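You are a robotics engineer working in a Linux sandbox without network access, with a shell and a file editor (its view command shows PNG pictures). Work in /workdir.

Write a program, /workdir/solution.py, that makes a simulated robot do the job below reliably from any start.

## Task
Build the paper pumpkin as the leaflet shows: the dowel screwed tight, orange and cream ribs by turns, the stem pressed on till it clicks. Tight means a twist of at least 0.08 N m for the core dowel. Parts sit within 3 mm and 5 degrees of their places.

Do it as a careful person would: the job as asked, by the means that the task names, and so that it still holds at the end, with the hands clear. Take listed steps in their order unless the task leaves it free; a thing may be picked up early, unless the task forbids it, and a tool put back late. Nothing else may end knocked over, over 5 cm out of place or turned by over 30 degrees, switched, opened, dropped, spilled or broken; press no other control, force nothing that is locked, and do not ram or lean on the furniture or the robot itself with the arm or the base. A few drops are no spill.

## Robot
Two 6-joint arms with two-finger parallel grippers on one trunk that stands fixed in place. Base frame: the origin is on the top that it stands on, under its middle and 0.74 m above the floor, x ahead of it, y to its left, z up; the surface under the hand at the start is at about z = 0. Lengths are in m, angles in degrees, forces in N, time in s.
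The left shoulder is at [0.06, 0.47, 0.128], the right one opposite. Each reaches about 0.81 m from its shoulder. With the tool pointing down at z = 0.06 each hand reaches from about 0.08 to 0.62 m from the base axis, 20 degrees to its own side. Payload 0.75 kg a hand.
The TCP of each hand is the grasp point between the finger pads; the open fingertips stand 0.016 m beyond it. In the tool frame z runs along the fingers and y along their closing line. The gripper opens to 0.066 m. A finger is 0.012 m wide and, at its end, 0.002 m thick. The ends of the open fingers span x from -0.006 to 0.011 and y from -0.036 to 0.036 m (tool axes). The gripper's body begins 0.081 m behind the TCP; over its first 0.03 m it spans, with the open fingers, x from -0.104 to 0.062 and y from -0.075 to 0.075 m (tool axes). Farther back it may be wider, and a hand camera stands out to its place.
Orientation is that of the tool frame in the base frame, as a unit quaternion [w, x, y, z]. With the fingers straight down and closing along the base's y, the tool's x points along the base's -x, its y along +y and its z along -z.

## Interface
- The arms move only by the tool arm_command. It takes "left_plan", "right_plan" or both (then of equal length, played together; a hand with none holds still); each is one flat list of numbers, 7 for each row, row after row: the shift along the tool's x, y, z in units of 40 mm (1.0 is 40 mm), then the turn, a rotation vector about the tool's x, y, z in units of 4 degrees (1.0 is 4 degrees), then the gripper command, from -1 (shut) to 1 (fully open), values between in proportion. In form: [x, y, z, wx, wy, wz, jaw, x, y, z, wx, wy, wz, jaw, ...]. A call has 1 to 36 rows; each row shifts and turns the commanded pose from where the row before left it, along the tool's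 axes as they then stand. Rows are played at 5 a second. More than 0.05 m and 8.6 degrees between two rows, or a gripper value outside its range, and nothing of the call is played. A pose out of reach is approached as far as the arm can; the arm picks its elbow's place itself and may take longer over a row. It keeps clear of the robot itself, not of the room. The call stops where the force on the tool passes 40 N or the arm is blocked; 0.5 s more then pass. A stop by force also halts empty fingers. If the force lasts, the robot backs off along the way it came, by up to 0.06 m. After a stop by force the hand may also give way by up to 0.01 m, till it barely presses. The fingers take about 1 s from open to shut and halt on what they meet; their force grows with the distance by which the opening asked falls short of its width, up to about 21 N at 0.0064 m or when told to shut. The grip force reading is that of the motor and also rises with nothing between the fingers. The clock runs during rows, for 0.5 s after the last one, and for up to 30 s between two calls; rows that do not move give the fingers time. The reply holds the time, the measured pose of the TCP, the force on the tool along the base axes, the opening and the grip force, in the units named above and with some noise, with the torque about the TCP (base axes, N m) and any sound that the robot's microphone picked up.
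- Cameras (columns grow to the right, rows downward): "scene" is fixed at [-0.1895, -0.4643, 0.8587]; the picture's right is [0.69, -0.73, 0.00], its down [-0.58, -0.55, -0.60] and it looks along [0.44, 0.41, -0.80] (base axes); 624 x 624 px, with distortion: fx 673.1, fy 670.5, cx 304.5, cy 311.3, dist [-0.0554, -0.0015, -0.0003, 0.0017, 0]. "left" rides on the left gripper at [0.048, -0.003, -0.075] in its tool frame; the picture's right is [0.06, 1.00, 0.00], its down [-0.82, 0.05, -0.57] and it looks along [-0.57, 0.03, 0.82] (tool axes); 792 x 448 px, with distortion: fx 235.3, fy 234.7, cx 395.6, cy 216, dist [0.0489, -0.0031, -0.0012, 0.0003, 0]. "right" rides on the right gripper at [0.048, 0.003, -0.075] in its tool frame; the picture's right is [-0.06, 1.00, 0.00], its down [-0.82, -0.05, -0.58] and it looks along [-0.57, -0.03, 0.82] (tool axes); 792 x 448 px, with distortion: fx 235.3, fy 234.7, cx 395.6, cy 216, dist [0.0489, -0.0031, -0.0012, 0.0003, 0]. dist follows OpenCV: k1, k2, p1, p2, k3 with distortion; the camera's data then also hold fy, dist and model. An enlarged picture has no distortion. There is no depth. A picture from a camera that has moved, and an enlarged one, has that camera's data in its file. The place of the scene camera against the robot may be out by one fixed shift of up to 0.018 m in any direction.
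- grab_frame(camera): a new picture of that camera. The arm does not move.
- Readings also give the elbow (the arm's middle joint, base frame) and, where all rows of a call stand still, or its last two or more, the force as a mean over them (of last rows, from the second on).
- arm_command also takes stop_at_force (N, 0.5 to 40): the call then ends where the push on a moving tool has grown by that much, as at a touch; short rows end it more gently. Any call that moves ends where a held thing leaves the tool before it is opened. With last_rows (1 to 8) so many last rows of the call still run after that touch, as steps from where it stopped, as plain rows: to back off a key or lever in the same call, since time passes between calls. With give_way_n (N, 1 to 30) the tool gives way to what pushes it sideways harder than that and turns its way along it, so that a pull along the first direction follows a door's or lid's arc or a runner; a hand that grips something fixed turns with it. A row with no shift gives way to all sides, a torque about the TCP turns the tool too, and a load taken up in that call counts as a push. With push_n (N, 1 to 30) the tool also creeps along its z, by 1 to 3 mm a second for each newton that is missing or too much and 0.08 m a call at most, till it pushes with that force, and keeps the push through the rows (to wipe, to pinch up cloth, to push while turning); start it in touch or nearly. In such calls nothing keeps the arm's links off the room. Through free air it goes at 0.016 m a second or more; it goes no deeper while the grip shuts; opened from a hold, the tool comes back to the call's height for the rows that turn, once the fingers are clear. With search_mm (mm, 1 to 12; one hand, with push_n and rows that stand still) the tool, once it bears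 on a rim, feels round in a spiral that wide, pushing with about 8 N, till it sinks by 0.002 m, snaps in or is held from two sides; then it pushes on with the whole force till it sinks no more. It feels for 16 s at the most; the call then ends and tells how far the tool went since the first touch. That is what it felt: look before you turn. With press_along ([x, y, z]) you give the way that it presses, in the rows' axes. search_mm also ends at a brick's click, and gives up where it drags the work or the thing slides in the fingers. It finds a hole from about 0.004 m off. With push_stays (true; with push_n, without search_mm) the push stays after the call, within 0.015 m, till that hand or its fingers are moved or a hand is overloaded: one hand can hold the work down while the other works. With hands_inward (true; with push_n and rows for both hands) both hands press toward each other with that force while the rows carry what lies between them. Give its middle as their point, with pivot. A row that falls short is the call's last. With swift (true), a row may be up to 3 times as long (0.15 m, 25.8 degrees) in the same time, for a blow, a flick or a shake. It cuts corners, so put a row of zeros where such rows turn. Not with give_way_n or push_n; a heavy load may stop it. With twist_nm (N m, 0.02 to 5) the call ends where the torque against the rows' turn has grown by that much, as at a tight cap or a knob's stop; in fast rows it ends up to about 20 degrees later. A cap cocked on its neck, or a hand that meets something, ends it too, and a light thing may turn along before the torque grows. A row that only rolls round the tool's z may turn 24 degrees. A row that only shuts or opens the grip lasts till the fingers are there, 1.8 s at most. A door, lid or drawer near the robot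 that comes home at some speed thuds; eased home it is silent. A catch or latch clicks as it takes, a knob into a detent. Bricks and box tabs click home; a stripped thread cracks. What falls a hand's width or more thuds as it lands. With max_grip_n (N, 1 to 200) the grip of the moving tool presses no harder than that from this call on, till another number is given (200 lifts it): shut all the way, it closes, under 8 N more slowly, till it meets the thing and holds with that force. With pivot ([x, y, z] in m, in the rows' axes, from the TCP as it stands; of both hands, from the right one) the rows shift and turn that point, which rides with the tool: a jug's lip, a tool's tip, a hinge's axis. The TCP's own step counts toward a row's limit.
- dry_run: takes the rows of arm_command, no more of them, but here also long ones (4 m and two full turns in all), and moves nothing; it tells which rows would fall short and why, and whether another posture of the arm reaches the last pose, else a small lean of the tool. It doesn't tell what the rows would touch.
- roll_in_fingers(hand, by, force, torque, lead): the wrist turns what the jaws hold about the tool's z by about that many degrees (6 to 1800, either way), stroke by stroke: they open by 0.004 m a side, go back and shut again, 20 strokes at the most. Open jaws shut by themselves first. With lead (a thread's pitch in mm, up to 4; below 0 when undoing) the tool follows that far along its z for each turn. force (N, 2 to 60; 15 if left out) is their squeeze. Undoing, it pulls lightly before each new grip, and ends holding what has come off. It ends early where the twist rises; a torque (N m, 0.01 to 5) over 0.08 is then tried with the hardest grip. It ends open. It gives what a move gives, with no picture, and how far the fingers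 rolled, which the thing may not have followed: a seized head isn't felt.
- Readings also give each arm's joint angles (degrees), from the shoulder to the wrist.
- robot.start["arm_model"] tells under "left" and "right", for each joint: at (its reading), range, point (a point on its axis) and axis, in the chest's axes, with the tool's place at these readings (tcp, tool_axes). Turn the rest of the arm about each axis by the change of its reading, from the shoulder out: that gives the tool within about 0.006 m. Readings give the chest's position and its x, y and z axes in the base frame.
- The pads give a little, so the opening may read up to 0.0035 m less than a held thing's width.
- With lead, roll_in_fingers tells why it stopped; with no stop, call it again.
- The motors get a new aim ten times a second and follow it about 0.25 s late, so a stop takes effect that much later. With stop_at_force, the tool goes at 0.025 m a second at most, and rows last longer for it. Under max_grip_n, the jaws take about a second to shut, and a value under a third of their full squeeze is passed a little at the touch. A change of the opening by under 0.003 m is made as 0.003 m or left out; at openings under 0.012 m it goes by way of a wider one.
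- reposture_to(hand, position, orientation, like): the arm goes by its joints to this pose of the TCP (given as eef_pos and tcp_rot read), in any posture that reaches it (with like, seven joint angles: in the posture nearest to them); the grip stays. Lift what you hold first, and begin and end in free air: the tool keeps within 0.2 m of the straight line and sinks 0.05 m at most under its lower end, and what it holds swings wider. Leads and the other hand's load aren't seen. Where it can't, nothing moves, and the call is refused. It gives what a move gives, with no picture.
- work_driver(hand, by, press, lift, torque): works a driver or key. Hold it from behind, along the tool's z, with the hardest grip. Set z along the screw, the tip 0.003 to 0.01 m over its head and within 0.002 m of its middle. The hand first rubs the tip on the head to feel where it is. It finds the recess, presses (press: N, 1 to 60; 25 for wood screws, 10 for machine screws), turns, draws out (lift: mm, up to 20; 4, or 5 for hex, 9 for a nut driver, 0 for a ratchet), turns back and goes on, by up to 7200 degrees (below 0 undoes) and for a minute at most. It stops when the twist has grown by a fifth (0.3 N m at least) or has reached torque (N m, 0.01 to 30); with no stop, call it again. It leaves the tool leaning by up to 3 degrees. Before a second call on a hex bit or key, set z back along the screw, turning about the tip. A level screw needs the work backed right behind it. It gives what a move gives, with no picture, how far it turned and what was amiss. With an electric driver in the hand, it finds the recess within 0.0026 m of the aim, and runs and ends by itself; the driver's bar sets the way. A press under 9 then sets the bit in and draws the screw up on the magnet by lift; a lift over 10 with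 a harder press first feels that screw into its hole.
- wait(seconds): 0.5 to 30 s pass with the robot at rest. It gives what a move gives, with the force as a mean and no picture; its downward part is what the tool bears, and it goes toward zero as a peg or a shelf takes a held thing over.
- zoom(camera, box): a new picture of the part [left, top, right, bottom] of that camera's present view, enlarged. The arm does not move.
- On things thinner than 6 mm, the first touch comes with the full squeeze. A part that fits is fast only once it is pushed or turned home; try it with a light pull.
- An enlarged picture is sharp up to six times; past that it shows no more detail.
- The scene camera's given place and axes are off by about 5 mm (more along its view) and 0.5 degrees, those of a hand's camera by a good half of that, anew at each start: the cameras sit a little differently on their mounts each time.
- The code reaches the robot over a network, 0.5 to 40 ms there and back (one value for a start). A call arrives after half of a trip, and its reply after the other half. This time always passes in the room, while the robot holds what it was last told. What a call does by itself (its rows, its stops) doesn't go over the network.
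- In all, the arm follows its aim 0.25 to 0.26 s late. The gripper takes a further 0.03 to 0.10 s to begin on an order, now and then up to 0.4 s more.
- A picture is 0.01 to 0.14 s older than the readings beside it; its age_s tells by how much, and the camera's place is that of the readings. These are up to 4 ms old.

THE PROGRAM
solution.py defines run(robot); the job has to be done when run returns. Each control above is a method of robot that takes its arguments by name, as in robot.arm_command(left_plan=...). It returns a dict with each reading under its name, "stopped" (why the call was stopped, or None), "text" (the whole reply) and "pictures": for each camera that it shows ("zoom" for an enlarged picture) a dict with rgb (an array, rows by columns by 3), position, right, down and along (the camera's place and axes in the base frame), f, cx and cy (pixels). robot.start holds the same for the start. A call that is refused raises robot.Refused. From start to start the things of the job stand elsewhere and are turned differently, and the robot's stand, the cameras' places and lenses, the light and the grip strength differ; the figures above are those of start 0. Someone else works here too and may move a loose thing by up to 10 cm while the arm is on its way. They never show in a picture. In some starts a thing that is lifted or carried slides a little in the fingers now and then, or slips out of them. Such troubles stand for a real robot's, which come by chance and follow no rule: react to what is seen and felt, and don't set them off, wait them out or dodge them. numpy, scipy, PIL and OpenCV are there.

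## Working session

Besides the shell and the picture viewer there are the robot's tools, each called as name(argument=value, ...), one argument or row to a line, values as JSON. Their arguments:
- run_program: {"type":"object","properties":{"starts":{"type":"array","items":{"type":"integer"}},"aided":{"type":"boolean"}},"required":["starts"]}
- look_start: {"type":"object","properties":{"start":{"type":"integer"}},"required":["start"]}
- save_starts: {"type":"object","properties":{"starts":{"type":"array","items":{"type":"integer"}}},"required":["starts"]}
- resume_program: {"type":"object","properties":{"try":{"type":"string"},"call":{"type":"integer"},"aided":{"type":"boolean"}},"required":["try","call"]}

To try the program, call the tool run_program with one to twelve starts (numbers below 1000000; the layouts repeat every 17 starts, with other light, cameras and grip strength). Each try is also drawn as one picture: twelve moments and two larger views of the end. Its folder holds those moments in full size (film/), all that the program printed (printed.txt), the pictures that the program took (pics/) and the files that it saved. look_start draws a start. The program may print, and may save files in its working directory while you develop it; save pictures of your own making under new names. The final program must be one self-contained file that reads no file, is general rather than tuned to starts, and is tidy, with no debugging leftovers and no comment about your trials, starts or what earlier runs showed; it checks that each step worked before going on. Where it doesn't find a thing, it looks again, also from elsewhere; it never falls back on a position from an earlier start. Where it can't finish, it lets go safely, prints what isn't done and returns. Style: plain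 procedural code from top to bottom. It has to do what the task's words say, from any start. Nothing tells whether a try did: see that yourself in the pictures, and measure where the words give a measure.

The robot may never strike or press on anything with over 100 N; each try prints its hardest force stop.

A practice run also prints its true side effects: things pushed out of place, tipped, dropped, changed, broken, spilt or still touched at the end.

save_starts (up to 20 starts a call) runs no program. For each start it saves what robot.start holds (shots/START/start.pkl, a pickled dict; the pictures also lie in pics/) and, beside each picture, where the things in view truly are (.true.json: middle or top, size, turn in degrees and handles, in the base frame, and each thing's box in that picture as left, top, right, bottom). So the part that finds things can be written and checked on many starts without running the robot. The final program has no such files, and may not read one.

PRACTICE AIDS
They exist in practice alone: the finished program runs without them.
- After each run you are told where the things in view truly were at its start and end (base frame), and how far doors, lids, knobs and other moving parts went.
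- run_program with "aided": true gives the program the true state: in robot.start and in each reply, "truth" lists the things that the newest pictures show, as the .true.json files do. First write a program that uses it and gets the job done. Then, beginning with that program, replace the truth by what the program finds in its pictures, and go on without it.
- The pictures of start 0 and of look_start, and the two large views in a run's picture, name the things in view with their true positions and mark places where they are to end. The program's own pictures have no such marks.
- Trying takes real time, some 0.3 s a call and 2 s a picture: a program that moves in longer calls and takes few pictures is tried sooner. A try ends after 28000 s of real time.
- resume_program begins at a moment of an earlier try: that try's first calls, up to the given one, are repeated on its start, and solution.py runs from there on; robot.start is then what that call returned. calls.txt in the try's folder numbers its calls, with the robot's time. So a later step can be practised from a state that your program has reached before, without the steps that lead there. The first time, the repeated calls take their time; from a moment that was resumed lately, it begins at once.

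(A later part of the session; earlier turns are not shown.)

```bash
cd /workdir && cat src/d_vision.py src/g_find.py
```

```text
# ---------------------------------------------------------------- seeing

def pixels(picture, points):
    """Where points, given in the camera's axes, lie in the picture."""
    return points[..., :2] / np.maximum(points[..., 2:], 1) * picture['f'] + [picture['cx'], picture['cy']]


def sample(image, spots):
    """The image at the given spots; zero outside it."""
    spots = np.float32(spots)
    values = cv2.remap(image, spots.reshape(len(spots), -1, 2), None, cv2.INTER_LINEAR)
    return values.reshape(spots.shape[:-1] + image.shape[2:])


def lens_pose(lens):
    pose = shift(*1000 * np.array(lens['position']))
    pose[:3, :3] = Rotation.from_matrix(np.transpose([lens['right'], lens['down'], lens['along']])).as_matrix()
    return pose


def photograph(eye, points=None, margin=12):
    """A picture of a hand's camera, enlarged so that it just holds the given points of the room."""
    lens = LINK['robot'].start['pictures'][eye]
    size = np.array(lens['rgb'].shape[1::-1])
    low, high = np.zeros(2), size
    if points is not None:
        spots = pixels(lens, apply(inv(where(eye + ' camera')), points))
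        spread = np.clip((spots - size / 2) / lens['f'], -2, 2)
        spots += spread * lens['f'] * lens['dist'][0] * (spread ** 2).sum(1, keepdims=True)
        low, high = np.clip(spots.min(0) - margin, 0, size), np.clip(spots.max(0) + margin, 0, size)
    half = size / 2 * max(((high - low) / size).max(), 1 / 6)
    middle = np.clip((low + high) / 2, half, size - half)
    reply = LINK['robot'].zoom(camera=eye, box=[int(value) for value in (*middle - half, *middle + half)])
    return develop(dict(reply['pictures']['zoom'], eye=eye, arms={side: dict(ARM[side]) for side in HANDS}))


def develop(picture):
    """Adds the picture's slopes of brightness and colour, and what the fingers leave free of it."""
    smooth = cv2.GaussianBlur(np.float32(picture['rgb']), (0, 0), .8)
    tones = cv2.transform(smooth, np.float32([[.33, .33, .33], [1, -1, 0], [.5, .5, -1]]))
    light = cv2.GaussianBlur(tones[..., 0], (0, 0), 5)[..., None] + 40
    picture['slopes'] = [cv2.Scharr(tones, -1, *way, scale=1 / 32) / light for way in ((1, 0), (0, 1))]
    picture['camera'] = camera = picture['eye'] + ' camera'
    free = np.zeros(light.shape[:2], np.float32)
    free[3:-3, 3:-3] = 1
    for pose, (edges, _) in hand_parts(inv(POSE[camera]), picture['arms'][picture['eye']]['width'])[:2]:
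        for part in (edges[:, 2] > -40, edges[:, 2] < -39):
            cv2.fillConvexPoly(free, cv2.convexHull(np.int32(pixels(picture, apply(pose, edges[part, :3])))), 0)
    doubt = np.sqrt(COVARIANCE[SPAN[camera], SPAN[camera]][:2, :2].trace())
    picture['free'] = cv2.erode(free, np.ones((int(picture['f'] * (.6 + doubt) / 45) + 3,) * 2))
    return picture


def grain(picture, blur):
    """The picture's edges as vectors at twice their angle, so that light and dark may swap."""
    if blur not in picture:
        across, down = picture['slopes']
        field = np.dstack([(across ** 2 - down ** 2).sum(2), 2 * (across * down).sum(2)])
        strength = norm(field, axis=2) + 1e-9
        field *= (np.clip((np.sqrt(strength) - .006) / .04, 0, 1) * picture['free'] / strength)[..., None]
        for width in BLURS:
            picture[width] = cv2.GaussianBlur(field, (0, 0), width) * np.float32(np.hypot(1, width / 1.5))
    return picture[blur]


def hidden(eye, points, solids):
    """Which points lie behind one of the solids."""
    result = np.zeros(len(points), bool)
    for planes in solids:
        near, far = planes[:, :3] @ eye + planes[:, 3], points @ planes[:, :3].T + planes[:, 3]
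        maybe = np.flatnonzero(~((near > 0) & (far > 0)).any(1))
        if len(maybe):
            far = far[maybe]
            crossing = near / (near - far + 1e-12)
            result[maybe] |= np.where(near > 0, crossing, 0).max(1) < np.where(far > 0, crossing, 1).min(1)
    return result


def edges_of(name, whole):
    """A thing's edges, but for those that a part covers; the whole of it includes what stands on it."""
    edges = SHAPES[KIND[name]][0]
    standing = [child for child in children(name) if KIND[child] in ('rib', 'dowel')]
    for child in standing:
        planes = SHAPES[KIND[child]][1][0] @ inv(POSE[child])
        edges = edges[(edges[:, :3] @ planes[:, :3].T + planes[:, 3]).max(1) > 1.2]
    return np.vstack([edges] + [moved(POSE[child], SHAPES[KIND[child]])[0] for child in standing
                                if whole or KIND[name] == 'rack'])


def facing(edges, eye):
    """Which edges show from the eye, or from each of the eyes, if nothing is in the way."""
    first, second = (eye @ edges[:, k:k + 3].T > (edges[:, :3] * edges[:, k:k + 3]).sum(1) for k in (6, 9))
    return (first != second) | (first & (edges[:, 12] > 0))


def outline_in(picture, name, most=400, whole=False):
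    """The edges of a thing that should show in the picture, evenly spaced."""
    arms = picture['arms']
    camera, pose = where(picture['camera'], arms), where(name, arms)
    edges = edges_of(name, whole)
    edges = edges[facing(edges, (inv(pose) @ camera)[:3, 3])]
    spots, ends = (pixels(picture, apply(inv(camera) @ pose, edges[:, :3] + k * edges[:, 3:6])) for k in (0, 1))
    lengths = np.cumsum(norm(ends - spots, axis=1) * (sample(picture['free'], spots) > .9))
    edges = edges[np.diff(lengths // max(3, lengths[-1] / most), prepend=0) > 0]
    solids = solids_of(thing_parts(THINGS[:-2], arms), -.2)
    solids += solids_of(arm_parts(OTHER[picture['eye']], arms), 1)
    return edges[~hidden(camera[:3, 3], apply(pose, edges[:, :3]), solids)]


def edge_geometry(picture, view, edges):
    """Each edge's spot and normal in the picture, and how far a twist of the thing moves it along that."""
    points = apply(view, edges[:, :3])
    spots = pixels(picture, points)
    normals = unit(pixels(picture, points + .1 * edges[:, 3:6] @ view[:3, :3].T) - spots)[:, ::-1] * [1, -1]
    depth = np.maximum(points[:, 2:], 1)
    pull = (np.c_[normals, -(normals * points[:, :2] / depth).sum(1)] * picture['f'] / depth) @ view[:3, :3]
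    return spots, normals, np.c_[pull, np.cross(edges[:, :3], pull)]


def edges_near(picture, spots, normals, reach):
    """The offsets and strengths (0 to 1) of the four best edges across each spot."""
    steps = np.arange(-reach - 1, reach + 2)
    line = spots[:, None, None] + normals[:, None, None] * steps[:, None, None]
    line = line + (normals[:, ::-1] * [1, -1])[:, None, None] * np.array([[-1.5], [0], [1.5]])
    right, down = (sample(slope, line).mean(2) for slope in picture['slopes'])
    cos, sin = normals.T[:, :, None, None]
    across, along = norm(right * cos + down * sin, axis=2), norm(down * cos - right * sin, axis=2)
    before, here, after = across[:, :-2], across[:, 1:-1], across[:, 2:]
    strengths = np.where((here > before) & (here >= after), here - 1.5 * along[:, 1:-1], 0)
    offsets = steps[1:-1] + np.clip(.5 * (before - after) / np.minimum(before - 2 * here + after, -1e-9), -1, 1)
    best = np.argsort(-strengths, 1)[:, :4]
    return np.take_along_axis(offsets, best, 1), np.clip((np.take_along_axis(strengths, best, 1) - .004) / .03, 0, 1)


BLURS = (6, 3, 1.5)


def likeness(picture, views, edges, blur):
    """How well the picture shows these edges, for each of many poses from the camera."""
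    turns, shifts = np.float32(views[:, :3, :3]).transpose(0, 2, 1), np.float32(views[:, None, :3, 3])
    points, runs = np.float32(edges[:, :3]) @ turns + shifts, np.float32(edges[:, 3:6]) @ turns
    spots = pixels(picture, points)
    right, down = (runs[..., k] * points[..., 2] - runs[..., 2] * points[..., k] for k in (0, 1))
    field = sample(grain(picture, blur), spots)
    match = (field[..., 0] * (down ** 2 - right ** 2) - field[..., 1] * 2 * right * down) / (right ** 2 + down ** 2 + 1e-9)
    return (np.clip(match, 0, 1) + .2 * (1 - sample(picture['free'], spots))).mean(1)


def search(picture, name, edges):
    """The likeliest pose from the camera among those that the doubt allows; None if there is hardly any doubt."""
    view, follows = relation(name, picture['camera'], picture['arms'])
    root = np.linalg.cholesky(follows @ COVARIANCE @ follows.T + 1e-9 * np.eye(6))
    _, sizes, ways = np.linalg.svd(edge_geometry(picture, view, edges)[2] @ root, full_matrices=False)
    ways, sizes, edges = root @ ways.T, sizes / np.sqrt(len(edges)) + 1e-6, edges[::len(edges) // 120 + 1]
    if sizes[0] < 1.5:
        return None

    def merit(draws, blur):
        likes = [likeness(picture, view @ motion(part @ ways.T), edges, blur)
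                 for part in np.array_split(draws, len(draws) // 1000 + 1)]
        oddness = (draws ** 2).sum(1)
        return np.concatenate(likes) - .003 * oddness - .02 * np.maximum(oddness - 12, 0)

    draws = RANDOM.normal(0, 1.2, (int(np.clip(150 * np.maximum(sizes / 3, 1).prod(), 300, 80000)), 6))
    draws *= np.minimum(sizes, 1)
    draws[0] = 0
    best = draws[np.argsort(-merit(draws, BLURS[0]))[:10 + len(draws) // 600]]
    for blur in np.repeat(BLURS, 3):
        draws = best[:, None] + RANDOM.normal(size=(len(best), 20, 6)) * .5 * np.minimum(np.minimum(sizes, 1), blur / sizes)
        draws[:, 0] = best
        merits = merit(draws.reshape(-1, 6), blur).reshape(len(best), -1)
        best = draws[np.arange(len(best)), merits.argmax(1)]
    return view @ motion(ways @ best[merits.max(1).argmax()])


def correct(before, change, matches, width):
    """Moves all poses, from what was known before, to fit the matched edges that lie within about this width.

    Gives the whole change, and the share of the edges that fitted."""
    poses, zeros, prior = before
    weight, pull, fitting = 0 * prior, 0 * change, []
    for picture, name, matched, rows, offsets, strengths in matches:
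        view, follows = relation(name, picture['camera'], picture['arms'])
        misses = offsets + (rows @ twist(inv(view) @ matched))[:, None]
        trust = strengths / (1 + (misses / width) ** 2) ** 2
        chosen, noise = (np.arange(len(rows)), trust.argmax(1)), np.hypot(.5, .12 * norm(rows[:, :3], axis=1))
        weights = trust[chosen] / noise ** 2 / (1 + trust[chosen].sum() / 60)
        weight += follows.T @ (rows.T * weights @ rows) @ follows
        pull += follows.T @ (rows.T @ (weights * misses[chosen]))
        fitting += list((abs(misses[chosen]) < 2 * noise) & (strengths[chosen] > .1))
    posterior = np.linalg.solve(np.eye(len(prior)) + prior @ weight, prior)
    COVARIANCE[:] = (posterior + posterior.T) / 2
    change = COVARIANCE @ (pull + weight @ change)
    for name, step in zip(BLOCKS, motion(change.reshape(-1, 6))):
        if name in poses:
            POSE[name] = poses[name] @ step
    for hand in HANDS:
        ZEROS[hand] = zeros[hand] + change[SPAN[hand + ' zeros']]
    return change, sum(fitting) / max(len(fitting), 30)


def fit(names, pictures, searched):
    """Fits things to all the pictures at once, after searching some of them. Gives the share of the edges found."""
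    before, change, matches = snapshot(), np.zeros(len(COVARIANCE)), []
    for name, picture in product(names, searched):
        edges = outline_in(picture, name, whole=True)
        found = search(picture, name, edges) if len(edges) >= 30 else None
        if found is not None:
            ones = np.ones((len(edges), 1))
            matches.append((picture, name, found, edge_geometry(picture, found, edges)[2], 0 * ones, ones / len(edges)))
            for _ in range(3):
                change, _ = correct(before, change, matches, np.inf)
    for reach in (7, 4, 3):
        matches = []
        for name, picture in product(names, pictures):
            edges, view = outline_in(picture, name), relation(name, picture['camera'], picture['arms'])[0]
            if len(edges) >= 10:
                spots, normals, rows = edge_geometry(picture, view, edges)
                matches.append((picture, name, view, rows, *edges_near(picture, spots, normals, reach)))
        for width in (.8, .55, .4):
            change, share = correct(before, change, matches, width * reach)
    return share


def track(picture, name, needed, roam=True):
    """Fits a thing to one picture, and keeps the result if the share of edges found is at least the needed one."""
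    before = snapshot()
    share = fit([name], [picture], [picture] * roam)
    if share < needed:
        recall(before)
    return share


def in_its_slot(rib):
    """Expects a rib in its slot of the plinth, with the play that it has there."""
    lean = np.clip(np.degrees(twist(inv(PLACE[rib]) @ POSE[rib])[3]), -3, 3)
    assume(rib, 'plinth', PLACE[rib] @ about(TAB_MIDDLE, turn(X, lean)), (.4, .15, .05, 1.5, .05, .4), shift(*TAB_MIDDLE))


def refit(name, pictures, doubt, scales, axes=SAME):
    """Fits a thing that may have moved by some times this doubt, the least first. Tells whether it was found.

    The plinth is fitted together with the dowel and the ribs that are on it."""
    before, best = snapshot(), (0, None)
    pieces = [name] + [child for child in children(name) if child in DONE and KIND[child] in ('rib', 'dowel')]
    for level, scale in enumerate(scales):
        for searched in [[], pictures, pictures[::-1]][level > 0:len(pictures) + 1]:
            loosen(name, np.minimum(np.multiply(doubt, scale), np.repeat([200, 12], 3)), axes)
            for rib in [piece for piece in pieces[1:] if KIND[piece] == 'rib']:
                in_its_slot(rib)
            share = fit(pieces, pictures, searched)
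            best = (share, snapshot()) if share > best[0] + .01 else best
            recall(before)
            if best[0] > .86 and len(pieces) > 3:
                break
        if best[0] > .78:
            break
    if best[0] > .62:
        recall(best[1])
    return best[0] > .62


def survey(pictures, *doubts):
    return refit('plinth', pictures, on_table(1, 1), doubts)


# ---------------------------------------------------------------- finding loose things
# A colour is a range of hue and of saturation. A look is its usual hue, the least and the most
# area that it shows, and the corners of its coloured part.

GREEN, BROWN = (98, 140, .33, 2), (28, 53, .22, .52)
LOOKS = {'crown': (GREEN, 121, 400, 2700), 'leaf': (GREEN, 110, 400, 2500), 'stem': (BROWN, 43, 130, 1100)}
TABLE = [(230, 60), (250, 330), (260, -380), (440, -390), (200, -150), (420, -90), (430, 350), (420, 100), (520, -300)]
COMPASS = circle(1, 24)
DRAWINGS = moved(turn(Y, 12), box(0, 150, -230, 130, -20, 350))


def colours(picture):
    """Hue and saturation of each pixel, against the white of the table."""
    first = LINK['robot'].start['pictures'][picture['eye']]['rgb'].reshape(-1, 3)
    first = first[first.max(1) < 250]
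    white = np.median(first[first.min(1) >= np.percentile(first.min(1), 85)], 0)
    tones = np.log((cv2.GaussianBlur(np.float32(picture['rgb']), (0, 0), 1.2) + 4) / (white + 4))
    warm, yellow = tones[..., 0] - tones[..., 1], tones[..., 1] - tones[..., 2]
    return bearing([warm, yellow]), np.hypot(warm, yellow)


def on_ground(picture, spots, height=12):
    """The points just above the table that lie at these spots of the picture."""
    camera = where(picture['camera'], picture['arms'])
    rays = np.c_[(spots - [picture['cx'], picture['cy']]) / picture['f'], np.ones(len(spots))] @ camera[:3, :3].T
    return camera[:3, 3] + rays * (height - camera[2, 3]) / np.minimum(rays[:, 2:], -.01)


def patches(picture, name):
    """The patches that may be this thing, likeliest first: each one's point in the room and its outline."""
    colour, usual, least, most = LOOKS[KIND[name]]
    hue, saturation = colours(picture)
    mask = np.uint8((hue > colour[0]) & (hue < colour[1]) & (saturation > colour[2]) & (saturation < colour[3]))
    camera = where(picture['camera'], picture['arms'])
    alike = {'crown', *LEAVES} if colour == GREEN else {'plinth', 'stem', *RIBS['left']}
    for pose, (edges, _) in thing_parts(alike - {name}, picture['arms']):
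        points = apply(inv(camera) @ pose, edges[:, :3])
        if points[:, 2].min() > 10:
            cv2.fillConvexPoly(mask, cv2.convexHull(np.int32(pixels(picture, points))), 0)
    brush = cv2.getStructuringElement(cv2.MORPH_ELLIPSE, (2 * int(.5 * picture['f'] / camera[2, 3]) + 3,) * 2)
    mask = cv2.morphologyEx(cv2.medianBlur(mask, 3), cv2.MORPH_OPEN, brush) * np.uint8(picture['free'])
    found, drawings = [], solids_of([(shift(where('leaflet')[0, 3], 0, 0), DRAWINGS)])
    for contour in cv2.findContours(mask, cv2.RETR_EXTERNAL, cv2.CHAIN_APPROX_NONE)[0]:
        ground = on_ground(picture, contour[:, 0])
        point = (ground.min(0) + ground.max(0)) / 2
        area = cv2.contourArea(np.float32(ground[:, :2])) * unit(camera[:3, 3] - point)[2]
        if (least < area < most and 0 < point[0] < 700 and -620 < point[1] < 560
                and not hidden(camera[:3, 3], point[None], drawings)[0]):
            inside = cv2.drawContours(0 * mask, [contour], 0, 1, -1) * mask > 0
            found.append((abs(np.median(hue[inside]) - usual), len(found), point, contour[:, 0]))
    return [(point, outline) for miss, _, point, outline in sorted(found) if miss < 8]


def poses_from_outlines(name, point, pictures, outlines):
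    """The poses at which a thing would fill these outlines best."""
    corners = (prism(BLADE, 5, 7) if KIND[name] == 'leaf' else SHAPES[KIND[name]])[0][:, :3]
    corners = corners[ConvexHull(corners).vertices]
    centred = shift(*-(corners.min(0) + corners.max(0)) / 2)
    views = [inv(where(picture['camera'], picture['arms'])) for picture in pictures]
    extents = [(outline @ COMPASS.T).max(0) for outline in outlines]

    def misses(change, guess):
        return np.concatenate([
            ((pixels(picture, apply(view @ guess @ motion(change) @ centred, corners)) @ COMPASS.T).max(0) - extent)
            * apply(view, point)[2] / picture['f'] for picture, view, extent in zip(pictures, views, extents)])

    fits = []
    for yaw in range(0, 360, 60):
        for lean in (0, 90 if KIND[name] == 'stem' else 30, 180):
            guess = shift(*point) @ turn(Z, yaw) @ turn(X, lean)
            fit = least_squares(misses, np.zeros(6), args=(guess,), loss='soft_l1', f_scale=.5,
                                x_scale=[1, 1, 1, .05, .05, .05], max_nfev=25, ftol=1e-3)
            fits.append((fit.cost, len(fits), guess @ motion(fit.x) @ centred))
    poses = []
    for cost, _, pose in sorted(fits):
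        telling = [0, 2] if KIND[name] == 'leaf' else [2]
        if KIND[name] == 'crown' and tilt(pose) > 90:
            pose = pose @ about([0, 0, RING / 2], turn(X, 180))
        if cost < 2 * min(fits)[0] + 3 and all(abs(pose - other)[:3, telling].max() > .2 for other in poses):
            poses.append(pose)
    return poses[:4]


def best_pose(name, poses, pictures, scale=1):
    """Fits a thing to the pictures near each of these poses. Gives the best share of edges found, and its pose."""
    fits, spin = [], {'crown': 10, 'stem': .01, 'dowel': .01}.get(KIND[name], 3)
    for pose in poses:
        before = snapshot()
        assume(name, None, pose, np.multiply((1.5, 1.5, 1.5, 4, 4, spin), scale))
        fits.append((fit([name], pictures, pictures), POSE.pop(name)))
        recall(before)
    return max(fits, key=lambda pair: pair[0])


def look_round(hand, point, radius):
    """Pictures of a place from three sides."""
    pictures, sights, rim = [], [], np.c_[circle(radius, 8), np.zeros(8)]

    def dislike(azimuth, slant):
        sight = (turn(Z, azimuth) @ turn(Y, slant))[:3, 2]
        return sum(3 * np.exp(-(norm(sight - other) / .55) ** 2) for other in sights)

    for _ in range(3):
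        travel(hand, vantage(hand, point + .42 * rim + 12 * Z, 163 + radius, (20, 35), dislike), 40)
        pictures.append(photograph(hand, point + np.vstack([rim, 52 * Z]), 2))
        sights.append(unit(where(hand + ' camera')[:3, 3] - point))
    return pictures


def examine(hand, name, point):
    """Looks closely at a patch, and takes it for the thing if the shape fits."""
    pictures, outlines = [], []
    for picture in look_round(hand, point, 52):
        near = [(norm(middle - point), outline) for middle, outline in patches(picture, name)]
        gap, outline = min(near, key=lambda pair: pair[0], default=(99, None))
        if gap < 40:
            pictures.append(picture)
            outlines.append(outline)
    if len(pictures) > 1:
        share, pose = best_pose(name, poses_from_outlines(name, point, pictures, outlines), pictures)
        if share > .68:
            assume(name, None, pose, (.4, .4, .4, 1, 1, .01 if KIND[name] == 'stem' else 1))


def nearest_hand(point):
    return 'left' if point[1] > 0 else 'right'


def place_leaflet():
    """The leaflet stands behind the racks, and behind or beside all that has been found."""
    points = points_of(thing_parts(THINGS[:-2]))
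    line = max(points_of(thing_parts(['left rack', 'right rack']))[:, 0].max() + 20,
               points[abs(points[:, 1] + 60) < 170, 0].max() + 12)
    beside = points[(points[:, 0] > line - 12) & (points[:, 1] < 0), 1]
    assume('leaflet', None, shift(line, beside.max(initial=-315) + 315, 0), np.zeros(6))


def look_down(spot, slants):
    """A picture of the table round a spot, by the nearer hand."""
    hand, patch = nearest_hand(spot), np.c_[circle(170, 8) + spot, np.full(8, 25)]
    if where(OTHER[hand])[1, 3] * HANDS[hand] > -250:
        park(OTHER[hand])
    ARM[hand]['opening'] = 0 if children(hand) else 66
    travel(hand, vantage(hand, patch, 370, slants), 40)
    return photograph(hand, patch)


def find(names, places=()):
    """Searches the table for small parts by their colour, first at the given places."""
    for attempt, spot in enumerate([*places, *TABLE, *TABLE]):
        picture = look_down(spot, (0, 20) if attempt < len(places) + len(TABLE) else (35,))
        for name in names:
            for point, _ in patches(picture, name)[:3]:
                if name not in POSE and point[1] * HANDS[picture['eye']] > -120:
                    examine(picture['eye'], name, point)
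        if all(name in POSE for name in names):
            return place_leaflet()
    raise Trouble('not to be found: ' + ', '.join(name for name in names if name not in POSE))


def fallen_pose(name, picture, spot):
    """The pose near a spot, on the table or on a rack, at which the picture looks most like a fallen part."""
    finds, edges = [], SHAPES[KIND[name]][0]
    for side, level in product((90, -90), (0, RACK_TOP)):
        axes = shift(*edges[:, :3].mean(0)) @ turn(X, side)
        outline = edges[facing(edges, apply(axes, 400 * Z))]
        assume(name, None, shift(*spot, level + (9 if name == 'dowel' else 2)) @ inv(axes), on_table(80, 100), axes)
        view = search(picture, name, outline)
        finds.append((likeness(picture, view[None], outline, BLURS[1])[0], view))
        del POSE[name]
    return where(picture['camera'], picture['arms']) @ max(finds, key=lambda pair: pair[0])[1]


def hunt(name, places):
    """Searches for a rib or the dowel by its outline: standing where it was or was to go, or fallen."""
    for attempt, spot in enumerate([*places, *places, *sorted(TABLE, key=lambda spot: norm(places[0] - spot))]):
        picture = look_down(spot, (30,) if attempt == 1 else (0, 20))
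        standing = [where(parent) @ pose for parent, pose in (HOME[name], ('plinth', PLACE.get(name, shift(0, 0, 23))))]
        share, pose = best_pose(name, standing + [fallen_pose(name, picture, spot)], [picture], 2)
        log('hunt', name, share, fmt(pose))
        if share > .5:
            middle = apply(pose, SHAPES[KIND[name]][0][:, :3].mean(0))
            share, pose = best_pose(name, [pose, pose], look_round(picture['eye'], middle, 85), 3)
            log('hunt close', name, share, fmt(pose))
            if share > .68:
                return assume(name, None, pose, np.full(6, .4))
    raise Trouble(f'the {name} is not to be found')
```

```bash
cd /workdir && cat src/h_handle.py
```

```text
# ---------------------------------------------------------------- taking and setting down

def pinch(point, yaw, lean=0):
    """The tool pose with the fingertips' middle at a point, from above, its camera and its lean toward yaw."""
    return shift(*point) @ turn(Z, yaw) @ turn(Y, lean) @ turn(X, 180) @ shift(*-TIP)


def grasps_of(name):
    """The ways to hold a thing: how much each is disliked, the tool's pose from the thing, and the width."""
    kind, around = KIND[name], range(0, 360, 30)
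    if kind == 'rib' and tilt(where(name)) > 50:
        tab = shift(TAB_MIDDLE[0], 0, -9) @ turn(X, -90 * np.sign(where(name)[2, 1]))
        return [(abs(lean) / 3, tab @ pinch([0, 0, abs(lean) / 10 - 2], yaw, lean), 29)
                for yaw in (90, -90) for lean in (0, -8, 8, -16, 16)]
    if kind == 'rib':
        return [(abs(lean) / 8 + (yaw == 0) / 2, pinch([42, 0, 78], yaw, lean), 3)
                for yaw in (0, 180) for lean in (0, -9, 9, -18, 18)]
    if kind == 'plinth':
        height, width = (PIN_TOP - 14, 8) if mounted('dowel') else (PLINTH_TOP + 3.5, 5.8)
        return [(abs(lean) / 10, pinch([0, 0, height + abs(lean) / 15], yaw, lean), width)
                for yaw in range(0, 360, 20) for lean in (0, -12, 12, -24, 24)]
    if kind in ('crown', 'leaf'):
        yaws, width = (range(0, 360, 36), 48) if kind == 'crown' else ((0, 180, -12, 12, 168, 192), 20)
        top = SAME if tilt(where(name)) < 90 else about([0, 0, RING / 2], turn(X, 180))
        return [(abs(lean) / 12 + (kind == 'leaf' and yaw % 180 != 0), top @ pinch([0, 0, 2 + abs(lean) / 16], yaw, lean), width)
                for yaw in yaws for lean in range(-50, 51, 10)]
    height, width = (18, 19) if kind == 'stem' else (78, 18)
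    if tilt(where(name)) < 30:
        return [(abs(lean) / 10, pinch([0, 0, height + 7], yaw, lean) @ shift(0, 0, 7), width)
                for yaw in around for lean in (0, -15, 15, -30, 30)]
    up = bearing(where(name)[2, :2])
    return [(abs(lean) / 15, pinch([0, 0, height + 6], up + yaw + skew, lean * way) @ shift(0, 0, 4.5), width)
            for yaw, way in ((0, 1), (180, -1)) for lean in range(35, 146, 10) for skew in (0, -12, 12)]


def strain(hand, tool, rise):
    """A dislike of poses near the joints' limits; infinite out of reach."""
    spare = min(leeway(hand, tool), leeway(hand, shift(0, 0, rise) @ tool))
    return np.inf if spare < 0 else 3 * np.exp(-spare / 6) + abs(posture(hand, tool)[3])


def open_to(tool, around, width, least):
    """Whether a hand fits at a pose and can draw back from it."""
    return (bare_clearance(tool, around, width) > least
            and bare_clearance(shift(0, 0, 20) @ tool @ shift(0, 0, -40), around, width) > 11)


def holder(name):
    return PARENT[name] if name in POSE and PARENT[name] in HANDS else None


def choose(name, goals, rise=20):
    """The handiest hand, grasp, width and goal (a pose in the room) for a thing, or None."""
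    plans, held = [], holder(name)
    hands = [held] if held else [hand for hand in HANDS if not children(hand)]
    grasps = [(0, inv(POSE[name]), ARM[held]['grip'])] if held else grasps_of(name)
    for hand in hands:
        for number, (dislike, grasp, _) in enumerate(grasps):
            tool = where(name) @ grasp
            dislike += 0 if held else strain(hand, tool, 25)
            for goal in goals if dislike < np.inf else ():
                cost = dislike + strain(hand, goal @ grasp, rise)
                cost += .1 * abs(posture(hand, tool) - posture(hand, goal @ grasp))[5]
                plans += [(cost, len(plans), hand, number, goal)] * int(cost < np.inf)
    around = {hand: surroundings(hand, [name, OTHER[hand]]) for hand in hands}
    barred = set()
    for _, _, hand, number, goal in sorted(plans):
        _, grasp, width = grasps[number]
        if (hand, number) in barred:
            continue
        if not held and not open_to(where(name) @ grasp, around[hand], width + 14, -.6):
            barred.add((hand, number))
        elif open_to(goal @ grasp, around[hand], width + 8, -3 if held else 0):
            return hand, grasp, width, goal


def attach(name, parent, doubt=(0,) * 6, axes=SAME):
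    assume(name, parent, inv(where(parent)) @ where(name), doubt, axes)


def fingers_from(name):
    """The axes of the fingertips that hold a thing, from the thing."""
    return inv(POSE[name]) @ shift(*TIP)


def sliding(name):
    """How far a thing may slide along and about the tool's axes. The pads keep a flat or long one in their plane."""
    return np.array([3, .12, 4, .1, 6, .3] if KIND[name] in ('rib', 'dowel') else [3, .4, 4, 1.5, 6, 1.5])


def holding(hand):
    return abs(ARM[hand]['width'] + 1 - ARM[hand]['grip']) < .9 + ARM[hand]['grip'] / 8


def make_way(hand, point):
    """Sends the other hand off if it is near where this one is to work."""
    if distance(point + np.outer([0, 100, 200, 300], Z), solids_of(arm_parts(OTHER[hand]), 100)) < 60:
        park(OTHER[hand])


def overlap(tool, name):
    """How far the fingers at this pose reach past the near end of a thing."""
    corners = apply(inv(tool), cloud(name, 200))
    return TIP[2] - corners[abs(corners[:, 0]) < 25, 2].min(initial=TIP[2])


def still_there(hand, name):
    """Looks from close by whether a thing is about where it was."""
    if name == 'plinth':
        return survey([close_up(hand, name)], 1, 4)
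    return refit(name, [close_up(hand, name)], (.8, .8, .3, 1, .3, .7), (1, 4))


def take(hand, name, grasp, width):
    """Comes down over a thing, looking on the way, and grips it. False if it is not where it was."""
    if not holder(name):
        make_way(hand, where(name)[:3, 3])
    height = overlap(where(name) @ grasp, name) + 9

    def backed(gap):
        return where(name) @ grasp @ shift(0, 0, -gap)

    def miss():
        return abs(apply(inv(backed(0)) @ where(hand), TIP) - TIP)

    ARM[hand].update(opening=min(66, width + 16), grip=width)
    travel(hand, raised(hand, backed(height), 20))
    if not still_there(hand, name):
        return False
    glide(hand, backed(height))
    if not still_there(hand, name):
        return False
    for _ in range(3):
        if miss()[:2].max() > 3.5:
            glide(hand, backed(height))
    for attempt in range(4):
        if attempt:
            glide(hand, backed(12 if miss()[2] < 8 else height))
        glide(hand, backed(0), 6, learn=height > 25)
        log('miss', apply(inv(backed(0)) @ where(hand), TIP) - TIP)
        if (miss() < (3 if width < 4 else 2.2, 1.8, 4 if height > 25 else 2)).all():
            break
    set_jaws(hand, 0)
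    attach(name, hand)
    if not holding(hand):
        let_go(hand, name, None)
        return False
    offset = twist(about(-TIP, POSE[name] @ grasp)) * (sliding(name) > 1)
    POSE[name] = about(TIP, motion(offset)) @ inv(grasp)
    loosen(name, np.minimum(sliding(name), (.7, .5, .7, 1.5, 1.5, 2)), fingers_from(name))
    loosen(name, on_table(0, 4 * (name in LEAVES)))
    log('taken', name, ARM[hand]['width'], tw(POSE[name] @ grasp))
    return True


def lift(hand, height):
    """Goes straight up, till the readings show that the hand is there."""
    start = where(hand)
    for extra in (0, 5, 10):
        glide(hand, raised(hand, start, height + extra), 6, learn=0)
        if where(hand)[2, 3] > start[2, 3] + height - 6:
            return
    raise Trouble(f'the {hand} hand does not come up')


def let_go(hand, name, parent):
    """Opens the fingers and draws them back."""
    set_jaws(hand, min(66, ARM[hand]['grip'] + 10))
    attach(name, parent)
    glide(hand, raised(hand, where(hand) @ shift(0, 0, -overlap(where(hand), name) - 25), 0), learn=0)


def set_down(hand, name, goal):
    """Sets what the hand holds on the table."""
    make_way(hand, goal[:3, 3])
    tool = goal @ inv(POSE[name])
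    travel(hand, raised(hand, tool, 20), 20)
    glide(hand, tool, 5, learn=0, push=2)
    let_go(hand, name, None)


def touch(hand, points, leans, around, least=0):
    """The handiest free pose with the shut fingers' lowest corner on the first point, that can go on to the others."""
    tools = []
    for lean in leans:
        for azimuth in range(0, 360, 15):
            for roll in (0, -25, 25, -50, 50, 155, 180, 205) if lean else (0,):
                tool = pinch(points[0], azimuth, lean) @ about(TIP, turn(Z, roll))
                tool = tool @ shift(5.75 * np.sign(tool[2, 0].round(3)), 0, 0)
                way = [shift(*point - points[0]) @ tool for point in points]
                dislike = lean / 30 + abs(wrap(roll, 180)) / 60
                tools.append((max(strain(hand, pose, 12) for pose in way) + dislike, len(tools), way))
    for cost, _, way in sorted(tools):
        if cost < np.inf and all(open_to(pose, around, 0, least) for pose in way):
            return way[0]


def poke(hand, tool, push):
    """Comes down to a pose with shut fingers, and pushes."""
    ARM[hand]['opening'] = 0
    travel(hand, raised(hand, tool, 25))
    glide(hand, raised(hand, tool, 8))
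    return glide(hand, tool, 4, push=push, learn=0)


def drag(name):
    """Hooks a fingertip into a part's hole, or presses it on the part, and pulls it toward free room."""
    point, height = {'rib': ([50, 0, 45], 1.5), 'dowel': ([0, 0, 55], 9), 'stem': ([0, 0, 17], 9)}.get(
        KIND[name], ([0, 0, RING / 2], 2))
    middle = apply(where(name), point) + height * Z
    hand = nearest_hand(middle)
    around = surroundings(hand, [name, OTHER[hand]])
    walls = solids_of(thing_parts(set(THINGS) - {name}) + [(POSE[hand + ' foot'], FOOT)])

    def merit(way):
        rooms = [distance((middle + length * way)[None], walls) for length in (0, 15, 30, 50, 70)]
        span = norm((middle + 70 * way - shoulder(hand)[:3, 3])[:2])
        return 20 * min(min(rooms) - min(rooms[0], 25), 0) + min(rooms[-1], 50) - max(280 - span, span - 450, 0)

    ways = sorted(np.c_[COMPASS, np.zeros(len(COMPASS))], key=merit, reverse=True)
    for way, leans in product(ways[:12], ((30, 40, 50), (22,), (15,))):
        tool = touch(hand, [middle - way, middle + 70 * way], leans, around)
        if tool is not None:
            break
    else:
        raise Trouble(f'the {name} is out of reach')
    log('drag', name, middle, way, leans, np.degrees(posture(hand, tool)).round())
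    hook, ARM[hand]['opening'] = inv(where(name)) @ tool, 20
    make_way(hand, middle)
    travel(hand, raised(hand, tool, 35))
    if still_there(hand, name):
        tool = shift(0, 0, -2) @ where(name) @ hook
        poke(hand, tool, 3)
        log('hooked', apply(inv(tool) @ where(hand), TIP) - TIP, ARM[hand]['force'])
        glide(hand, shift(*70 * way) @ tool, 4, push=4, learn=0)
        log('dragged', apply(inv(shift(*70 * way) @ tool) @ where(hand), TIP) - TIP, ARM[hand]['force'])
        lift(hand, 30)
        POSE[name] = shift(*50 * way) @ POSE[name]
    forget(name)
```

```bash
cd /workdir && cat src/i_job.py
```

```text
# ---------------------------------------------------------------- watching the pumpkin

PIN_TOP = PLINTH_TOP + DOWEL


def mounted(*kinds):
    """The parts of these kinds that are on the plinth, from the bottom up."""
    return sorted([name for name in children('plinth') if KIND[name] in kinds], key=lambda name: POSE[name][2, 3])


def hands_by_nearness(name):
    return sorted(HANDS, key=lambda hand: norm((where(hand) - where(name))[:2, 3]))


def find_plinth():
    """Looks for the plinth from above, with a free hand."""
    for attempt in range(4):
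        middle = where('plinth')[:3, 3]
        hand = min(HANDS, key=lambda side: (bool(children(side)), (side != nearest_hand(middle)) ^ (attempt == 2)))
        ARM[hand]['opening'] = 66
        make_way(hand, middle)
        travel(hand, vantage(hand, cloud('plinth'), 350, [12 * attempt]))
        assume('plinth', None, shift(*middle[:2], 0) @ turn(Z, bearing(where('plinth')[:, 0])), on_table(1, 1))
        if survey([close_up(hand, 'plinth', margin=120)], 5, 50, 150):
            return
    raise Trouble('the plinth is not to be found')


def watch(hand, name, slants=(45, 55, 65)):
    """Brings an idle hand to where it sees the plinth, and a part over its place, from the side."""
    plinth, side = where('plinth'), HANDS[hand]
    pose = plinth @ shift(0, 0, 30) @ PLACE[name]
    keep_out = [(plinth, prism(circle(165, 12), 0, 600)),
                (shift(*plinth[:3, 3]), box(-300, 400, *sorted((30 * side, -400 * side)), 0, 600))]
    points = points_of([(pose, SHAPES[KIND[name]])], 1)

    def dislike(azimuth, slant):
        edge_on = np.cos(np.radians(azimuth - bearing(pose[:, 0]))) ** 2 if KIND[name] == 'rib' else 0
        return 4 * edge_on + (70 - slant) / 30

    tool = vantage(hand, np.vstack([points[::len(points) // 30 + 1], plinth[:3, 3]]), 340, slants, dislike, keep_out)
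    if abs(posture(hand, tool) - ARM[hand]['joints']).max() > .25 or ARM[hand]['opening'] < 66:
        ARM[hand]['opening'] = 66
        travel(hand, tool, 40)


def inspect(name, doubt, unsure=1):
    """Sees with both hands' cameras where the plinth and a part are. Tells whether the part was found."""
    eyes = hands_by_nearness(name)[::-1]
    pictures = [close_up(eye, 'plinth', name) for eye in eyes]
    if not survey(pictures, 2 * unsure, 6, 30):
        raise Trouble('the plinth is not where it was')
    if KIND[name] not in ('rib', 'dowel'):
        pictures = [close_up(eye, name) for eye in eyes]
    return refit(name, pictures, doubt, sorted({unsure, 1, 2.5}), fingers_from(name) if holder(name) else SAME)


def misfit(name):
    """How far a part's lower end is from its place, in mm and degrees."""
    end = shift(*TAB_MIDDLE * [1, 1, 2]) if KIND[name] == 'rib' else SAME
    return twist(inv(where('plinth') @ PLACE[name] @ end) @ where(name) @ end) * np.repeat([1, np.degrees(1)], 3)


# ---------------------------------------------------------------- building

MEETINGS = [shift(230, 0, 230) @ turn(X, lean) @ turn(Z, yaw) @ shift(*-TAB_MIDDLE) for lean in (45, -45) for yaw in (0, 180)]
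STEPS = [['dowel'], RIBS['left'], RIBS['right'], ['crown'], LEAVES, ['stem']]
AIMS = [(.4, 0), (.7, 0), (0, 0), (1.4, 0), (.5, 1), (.5, -1), (-.7, 0), (.5, 0), (2.4, 0), (1, 2), (1, -2), (.5, 0)]


def places_for(name):
    """The poses on the plinth that suit a part, and how deep it goes into or over what holds it.

    The first leaf lies over a cream rib, the second 126 degrees clockwise from it."""
    if name == 'dowel':
        return [shift(0, 0, PLINTH_TOP + 3) @ turn(Z, angle) for angle in range(0, 360, 15)], STUD - 3
    taken = [bearing(PLACE[part][:, 0]) for part in mounted(KIND[name])]
    if KIND[name] == 'rib':
        return [shift(0, 0, PLINTH_TOP) @ turn(Z, angle) for angle in range(36 * (name in RIBS['right']), 360, 72)
                if all(abs(wrap(angle - other)) > 18 for other in taken)], TAB
    level = PLINTH_TOP + SHOULDER + RING * len(mounted('crown', 'leaf'))
    angles = {'crown': range(0, 360, 36), 'stem': range(0, 360, 15),
              'leaf': [taken[0] - 126] if taken else range(37, 360, 72)}[KIND[name]]
    return [shift(0, 0, level) @ turn(Z, angle) for angle in angles], PIN_TOP - level


def work_spot():
    """The place for the plinth that both hands reach best, clear of the racks."""
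    boards = points_of(thing_parts(['left rack', 'right rack']))[:, :2]
    ribs = points_of(thing_parts(children('left rack') + children('right rack') + ['pole']))[:, :2]

    def cost(spot):
        crowding = max(0, 78 - norm(boards - spot, axis=1).min()) + max(0, 112 - norm(ribs - spot, axis=1).min())
        return max(norm(POSE[hand + ' foot'][:2, 3] - spot) for hand in HANDS) + 5 * crowding

    return np.array(min([(x, y) for x in range(215, 260, 5) for y in range(-50, 41, 5)], key=cost))


def spare_places(name):
    """Upright poses for a part on free spots of the table, away from where the pumpkin is built."""
    parts = thing_parts(set(THINGS) - {name})
    others, solids = points_of(parts)[:, :2], solids_of(parts)
    spots = [np.array([x, y]) for x in range(60, 200, 20) for y in range(-180, 181, 20)]
    rooms = [(min(norm(others - spot, axis=1).min(), norm(spot - LINK['spot']) - 100), *spot) for spot in spots
             if distance(np.r_[spot, 5][None], solids) > 0]
    best = [max(room for room in rooms if room[2] * side > 0) for side in (1, -1)]
    return [shift(x, y, 0) @ turn(Z, yaw) for _, x, y in best for yaw in range(0, 360, 20)]


def look_for(name):
    if KIND[name] in LOOKS:
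        find([name], [LAST_SEEN[name][:2]])
    else:
        hunt(name, [LAST_SEEN[name][:2]])


def pick_up(name, goals, rise):
    """Takes a part so that it can go to one of the goals, or at least be taken anew from there."""
    for attempt in range(6):
        if name not in POSE:
            look_for(name)
        plan = choose(name, goals, rise) or choose(name, MEETINGS if KIND[name] == 'rib' else spare_places(name))
        rack = PARENT[name]
        if not plan:
            drag(name)
            continue
        hand, grasp, width, _ = plan
        log('plan', name, hand, tw(grasp), np.degrees(posture(hand, where(name) @ grasp)).round())
        if take(hand, name, grasp, width):
            return lift(hand, 40 if where(name)[2, 3] > SHOULDER else 28)
        if rack and PARENT[name] == rack and not attempt:
            find_rack(rack.split()[0])
        else:
            forget(name)
    raise Trouble(f'the {name} cannot be taken')


def put_aside(name):
    """Sets a held part on a free spot, or lets it go just above one."""
    log('aside', name)
    hand, places = holder(name), spare_places(name)
    hanging = shift(*-where(name)[:2, 3], 2 - cloud(name, 400)[:, 2].min()) @ where(name)
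    plan = choose(name, places) or choose(name, [place @ hanging for place in places])
    if not plan:
        raise Trouble(f'there is no room to set the {name} down')
    set_down(hand, name, plan[3])
    forget(name)


def hand_over(name):
    """Passes a fallen rib, which is held by its tab, to the other hand."""
    giver, taker, plan = holder(name), OTHER[holder(name)], choose(name, MEETINGS)
    if not plan or ARM[giver]['grip'] < 10:
        raise Trouble(f'no grip suits the {name}')
    park(taker)
    travel(giver, plan[3] @ plan[1], 15)
    travel(taker, vantage(taker, cloud(name), 260, (15, 25, 65)))
    grasp = min([pinch([42, 0, 78], yaw) for yaw in (0, 180)], key=lambda grasp: strain(taker, where(name) @ grasp, 20))
    seen = refit(name, [close_up(eye, name) for eye in HANDS], (1, 1, 1, 4, 4, 2), (1, 3), fingers_from(name))
    log('offered', seen, tw(POSE[name] @ plan[1]))
    if not seen or not take(taker, name, grasp, 3):
        attach(name, giver)
        raise Trouble(f'the {name} cannot be handed over')
    set_jaws(giver, 50)
    glide(giver, where(giver) @ shift(0, 0, -50), learn=0)


def move_plinth():
    """Brings the plinth to where both hands reach it."""
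    for _ in range(5):
        if norm(where('plinth')[:2, 3] - LINK['spot']) < 14:
            return
        for name in set(children(None)) & {'crown', *LEAVES, 'stem'}:
            if norm(cloud(name)[:, :2] - LINK['spot'], axis=1).min() < 125:
                pick_up(name, [], 0)
                put_aside(name)
                look_for(name)
        goals = [shift(*LINK['spot'], 0) @ turn(Z, bearing(where('plinth')[:, 0]) + angle) for angle in (0, -20, 20)]
        plan = choose('plinth', goals[:1]) or choose('plinth', goals)
        if not plan:
            raise Trouble('the plinth is out of reach')
        hand, grasp, width, goal = plan
        if take(hand, 'plinth', grasp, width):
            lift(hand, 15)
            set_down(hand, 'plinth', goal)
            assume('plinth', None, goal, on_table(1, 1))
            if survey([close_up(hand, 'plinth')], 4, 10):
                continue
        find_plinth()
    raise Trouble('the plinth does not stay in place')


def lookout(hand, name, tool):
    """A shift to the side from a pose over a part's place, at which the hand's camera sees what is to take the part."""
    around, place = surroundings(hand), where('plinth') @ PLACE[name]
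    if KIND[name] == 'rib':
        return max([length * place[:3, 0] for length in (45, 35, 25, 15)],
                   key=lambda step: min(20, room_along(hand, column(hand, shift(*step) @ tool, 130), around)))
    peg = apply(place, [(x, y, z) for x, y in circle(9, 6) for z in (0, 15, 30)])

    def cost(step):
        pose = shift(*step) @ tool
        screens = solids_of(hand_parts(pose, ARM[hand]['width'])[:2] + [(pose @ POSE[name], SHAPES[KIND[name]])])
        return (hidden((pose @ POSE[hand + ' camera'])[:3, 3], peg, screens).mean()
                - min(leeway(hand, pose), 0) / 40 - min(clearance(hand, pose, around), 15) / 10)

    return min(40 * np.c_[COMPASS, np.zeros(len(COMPASS))], key=cost)


def put_in(hand, name, depth):
    """Lowers the part that the hand holds into its place; where it does not go in, tries close by."""
    inward = turn(Z, bearing(shoulder(hand)[:3, 3] - where('plinth')[:3, 3]))

    def above(height, aim=(0, 0)):
        place = where('plinth') @ PLACE[name] @ shift(3 * (KIND[name] == 'rib' and height > depth + 10), 0, height)
        return shift(*apply(inward, [*aim, 0])) @ place @ inv(POSE[name])

    def check(unsure):
        before = POSE[name]  # log
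        if not holding(hand) or not inspect(name, sliding(name), unsure):
            raise Trouble(f'the {name} is not in the fingers as it was')
        if norm(twist(POSE[name] @ inv(before)) * [1, 1, 1, 50, 50, 50]) > 2.5: log('slip', tw(POSE[name] @ inv(before)))

    def enters(aim):
        free = ARM[hand]['force'][2]
        for sunk in (4.5, 7.5):
            glide(hand, above(depth - sunk, aim), 4, learn=0)
            log('in', hover, misfit(name)[:3], ARM[hand]['force'][2] - free)
            if misfit(name)[2] < depth - 2.2 or ARM[hand]['force'][2] > free + 8:
                break
        return misfit(name)[2] < depth - 2.2

    watch(OTHER[hand], name)
    aside = shift(*lookout(hand, name, above(depth + 25)))
    for attempt, aim in enumerate(AIMS):
        if attempt % 3 == 0:
            (glide if attempt else travel)(hand, raised(hand, aside @ above(depth + 25), 0))
            check(1)
        glide(hand, above(depth + 16))
        check(.4 if attempt % 3 else .1)
        glide(hand, above(depth + 6, aim), 5)
        hover = misfit(name)[:3]  # log
        if norm(misfit(name)[:2]) < 2.2 + norm(aim) and enters(aim):
            glide(hand, above(-1), 5, learn=0, push=1)
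            check(.4)
            log('seat', misfit(name)[:3], misfit(name)[3:], ARM[hand]['force'])
            if misfit(name)[2] < 4:
                return
        else: log('hover', hover)
        glide(hand, above(depth + 26), learn=.5)
    raise Trouble(f'the {name} does not go in')


def hold_plinth(hand):
    """Sets shut fingers on the plinth's rim, clear of a hand that turns the dowel. Gives their pose."""
    sweep = lathe([(25, 95), (70, 178), (118, 205), (118, 400)])
    around = surroundings(hand, ['plinth'], [(where('plinth'), sweep)])
    rim = [apply(where('plinth') @ turn(Z, angle), [48, 0, PLINTH_TOP]) for angle in range(18, 360, 36)]
    for least in (8, 2):
        tools = [touch(hand, [point], (40, 47, 54, 61), around, least)
                 for point in sorted(rim, key=lambda point: norm(point - shoulder(hand)[:3, 3]))[:5]]
        tools = [tool for tool in tools if tool is not None]
        if tools:
            tool = min(tools, key=lambda tool: strain(hand, tool, 25))
            log('hold', np.degrees(posture(hand, tool)).round(), 180 - tilt(tool))
            poke(hand, tool, 3)
            return tool
    raise Trouble(f'the {hand} hand finds no room to hold the plinth')


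def dowel_gap():
    """How far the dowel stands above the plinth."""
    assume('dowel', 'plinth', shift(0, 0, POSE['dowel'][2, 3]), np.zeros(6))
    if not inspect('dowel', (.1, .1, 1, .3, .3, 0), 2):
        raise Trouble('the dowel does not stand on the stud')
    log('stroke', tw(POSE['dowel']), fmt(where('plinth')), ARM['right']['force'])
    return POSE['dowel'][2, 3] - PLINTH_TOP


def on_dowel(hand, roll):
    """The posture with the fingers round the dowel and the wrist at about this roll."""
    axis = shift(*where('plinth')[:2, 3], PLINTH_TOP + 79)
    postures = [posture(hand, axis @ pinch([0, 0, 0], yaw) @ shift(2, 0, 0)) for yaw in range(0, 360, 3)]
    return min(postures, key=lambda joints: abs(np.degrees(joints[5]) - roll))


def roll_to(hand, joints, step, **options):
    count = int(np.degrees(abs(joints - ARM[hand]['joints'])[5]) / step) + 2
    return drive(hand, np.linspace(ARM[hand]['joints'], joints, count + 1)[1:], **options)


def stroke(hand, rest):
    """Turns the dowel by one stroke while the other hand presses on the plinth. Tells whether the twist got tight."""
    glide(OTHER[hand], rest, push=12, learn=0)
    set_jaws(hand, 0)
    tight = bool(roll_to(hand, on_dowel(hand, 125), 8, push=2, learn=0, twist_nm=.09)['stopped'])
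    if tight:
        log('stop at', np.degrees(ARM[hand]['joints'][5]), ARM[hand]['torque'] * 100, ARM[hand]['force'])
        glide(OTHER[hand], rest, push=14, learn=0)
        for opening, angles in ((0, np.linspace(0, 25, 11)), (36, range(1, 6))):
            ARM[hand]['opening'] = opening
            play(hand, [ARM[hand]['aim'] @ turn(Z, angle) for angle in angles])
            log('torque', ARM[hand]['torque'] * 100, ARM[hand]['force'], ARM[hand]['width'])
    set_jaws(hand, 36)
    return tight


def screw_down(hand):
    """Screws the dowel down till it sits on the plinth and two strokes running have found it tight."""
    watch(hand, 'dowel')
    rest = hold_plinth(OTHER[hand])
    ARM[hand]['opening'], tight = 36, 0
    travel(hand, raised(hand, tool_at(hand, on_dowel(hand, -160)), 70))
    dowel_gap()
    glide(hand, tool_at(hand, on_dowel(hand, -160)))
    for _ in range(9):
        tight = (tight + 1) * stroke(hand, rest) * (dowel_gap() < 1.2)
        if tight == 2:
            break
        roll_to(hand, on_dowel(hand, -20 if tight else -160), 8)
    lift(OTHER[hand], 20)
    lift(hand, 70)
    for side in (hand, OTHER[hand]):
        watch(side, 'dowel')
    if not tight:
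        raise Trouble('the dowel does not get tight')
    PLACE['dowel'] = shift(0, 0, PLINTH_TOP)
    assume('dowel', 'plinth', PLACE['dowel'], np.full(6, .05))


def press_home(hand):
    """Presses on the stem with shut fingers, harder and harder, till it clicks."""
    tool = touch(hand, [apply(where('stem'), [0, 0, STEM[-1][1]])], (0, 5), surroundings(hand, ['stem']))
    if tool is None:
        raise Trouble('the stem is out of reach')
    poke(hand, tool, 3)
    for push in range(10, 39, 4):
        if LINK['clicked'] or ARM[hand]['force'][2] > 29:
            break
        glide(hand, tool, push=push, learn=0)
        log('press', push, ARM[hand]['force'], (where(hand) - tool)[:3, 3], (where(hand) - tool)[:2, 2] * 57)
    glide(hand, tool, learn=0)
    lift(hand, 25)
    set_jaws(hand, 66)
    verify('stem')
    if misfit('stem')[2] > (1.5 if LINK['clicked'] else .5):
        raise Trouble('the stem has not clicked home')


def turn_leaf(name, extra):
    """Pushes a leaf's blade round with a finger, to a little past where it points the right way."""
    side = np.sign(misfit(name)[5])
    _, hand, yaw = min((strain(hand, where(name) @ pinch([43, 25 * side, 2], yaw), 5), hand, yaw)
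                       for hand in HANDS for yaw in (0, 180))
    watch(OTHER[hand], name)
    poke(hand, where('plinth') @ PLACE[name] @ turn(Z, misfit(name)[5]) @ pinch([43, 31 * side, 2], yaw), 0)
    glide(hand, where('plinth') @ PLACE[name] @ pinch([43, (21 - extra) * side, 2], yaw), 3, learn=0)
    glide(hand, where('plinth') @ PLACE[name] @ pinch([43, 31 * side, 8], yaw))
    lift(hand, 45)


def verify(name):
    """Looks whether a part sits in its place, if need be from elsewhere; if not, it counts as loose again."""
    doubt = .7, .7, 1.5, 2, 3 if name in LEAVES else 1, 2 * (KIND[name] not in ('dowel', 'stem'))
    limits = {'leaf': (3, 3, 3.5, 12, 12, 25), 'stem': (3, 3, 4.5, 9, 9, 360),
              'dowel': (3, 3, 5, 4, 4, 360)}.get(KIND[name], (3, 3, 2.6, 5, 5, 4))
    for slants in ((45, 55, 65), (25, 35), ()):
        seen = inspect(name, doubt)
        log('RESULT', name, seen, misfit(name))
        if seen and (abs(misfit(name)) < limits).all():
            return
        for hand in hands_by_nearness(name) if slants else ():
            watch(hand, name, slants)
    DONE.discard(name)
    attach(name, None, np.full(6, .5))
    if not seen:
        forget(name)
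    raise Trouble(f'the {name} does not sit in its place')


def mount(name):
    """Does what is still to be done for one part."""
    def plan():
        return choose(name, [where('plinth') @ place for place in places], depth + 8)

    for _ in range(4):
        if PARENT.get(name) == 'plinth':
            break
        places, depth = places_for(name)
        if not holder(name) or not plan():
            move_plinth()
        if not holder(name):
            pick_up(name, [where('plinth') @ place for place in places], depth + 12)
            mark('held ' + name)
        if not plan():
            (hand_over if KIND[name] == 'rib' else put_aside)(name)
            continue
        hand, _, _, goal = plan()
        PLACE[name], LINK['clicked'] = inv(where('plinth')) @ goal, False
        put_in(hand, name, depth)
        let_go(hand, name, 'plinth')
        mark('in ' + name)
    if PARENT.get(name) != 'plinth':
        raise Trouble(f'no grip suits the {name}')
    verify(name)
    if name == 'dowel':
        screw_down('left')
    if name == 'stem':
        press_home(hands_by_nearness(name)[0])
    DONE.add(name)
    mark('done ' + name)
```

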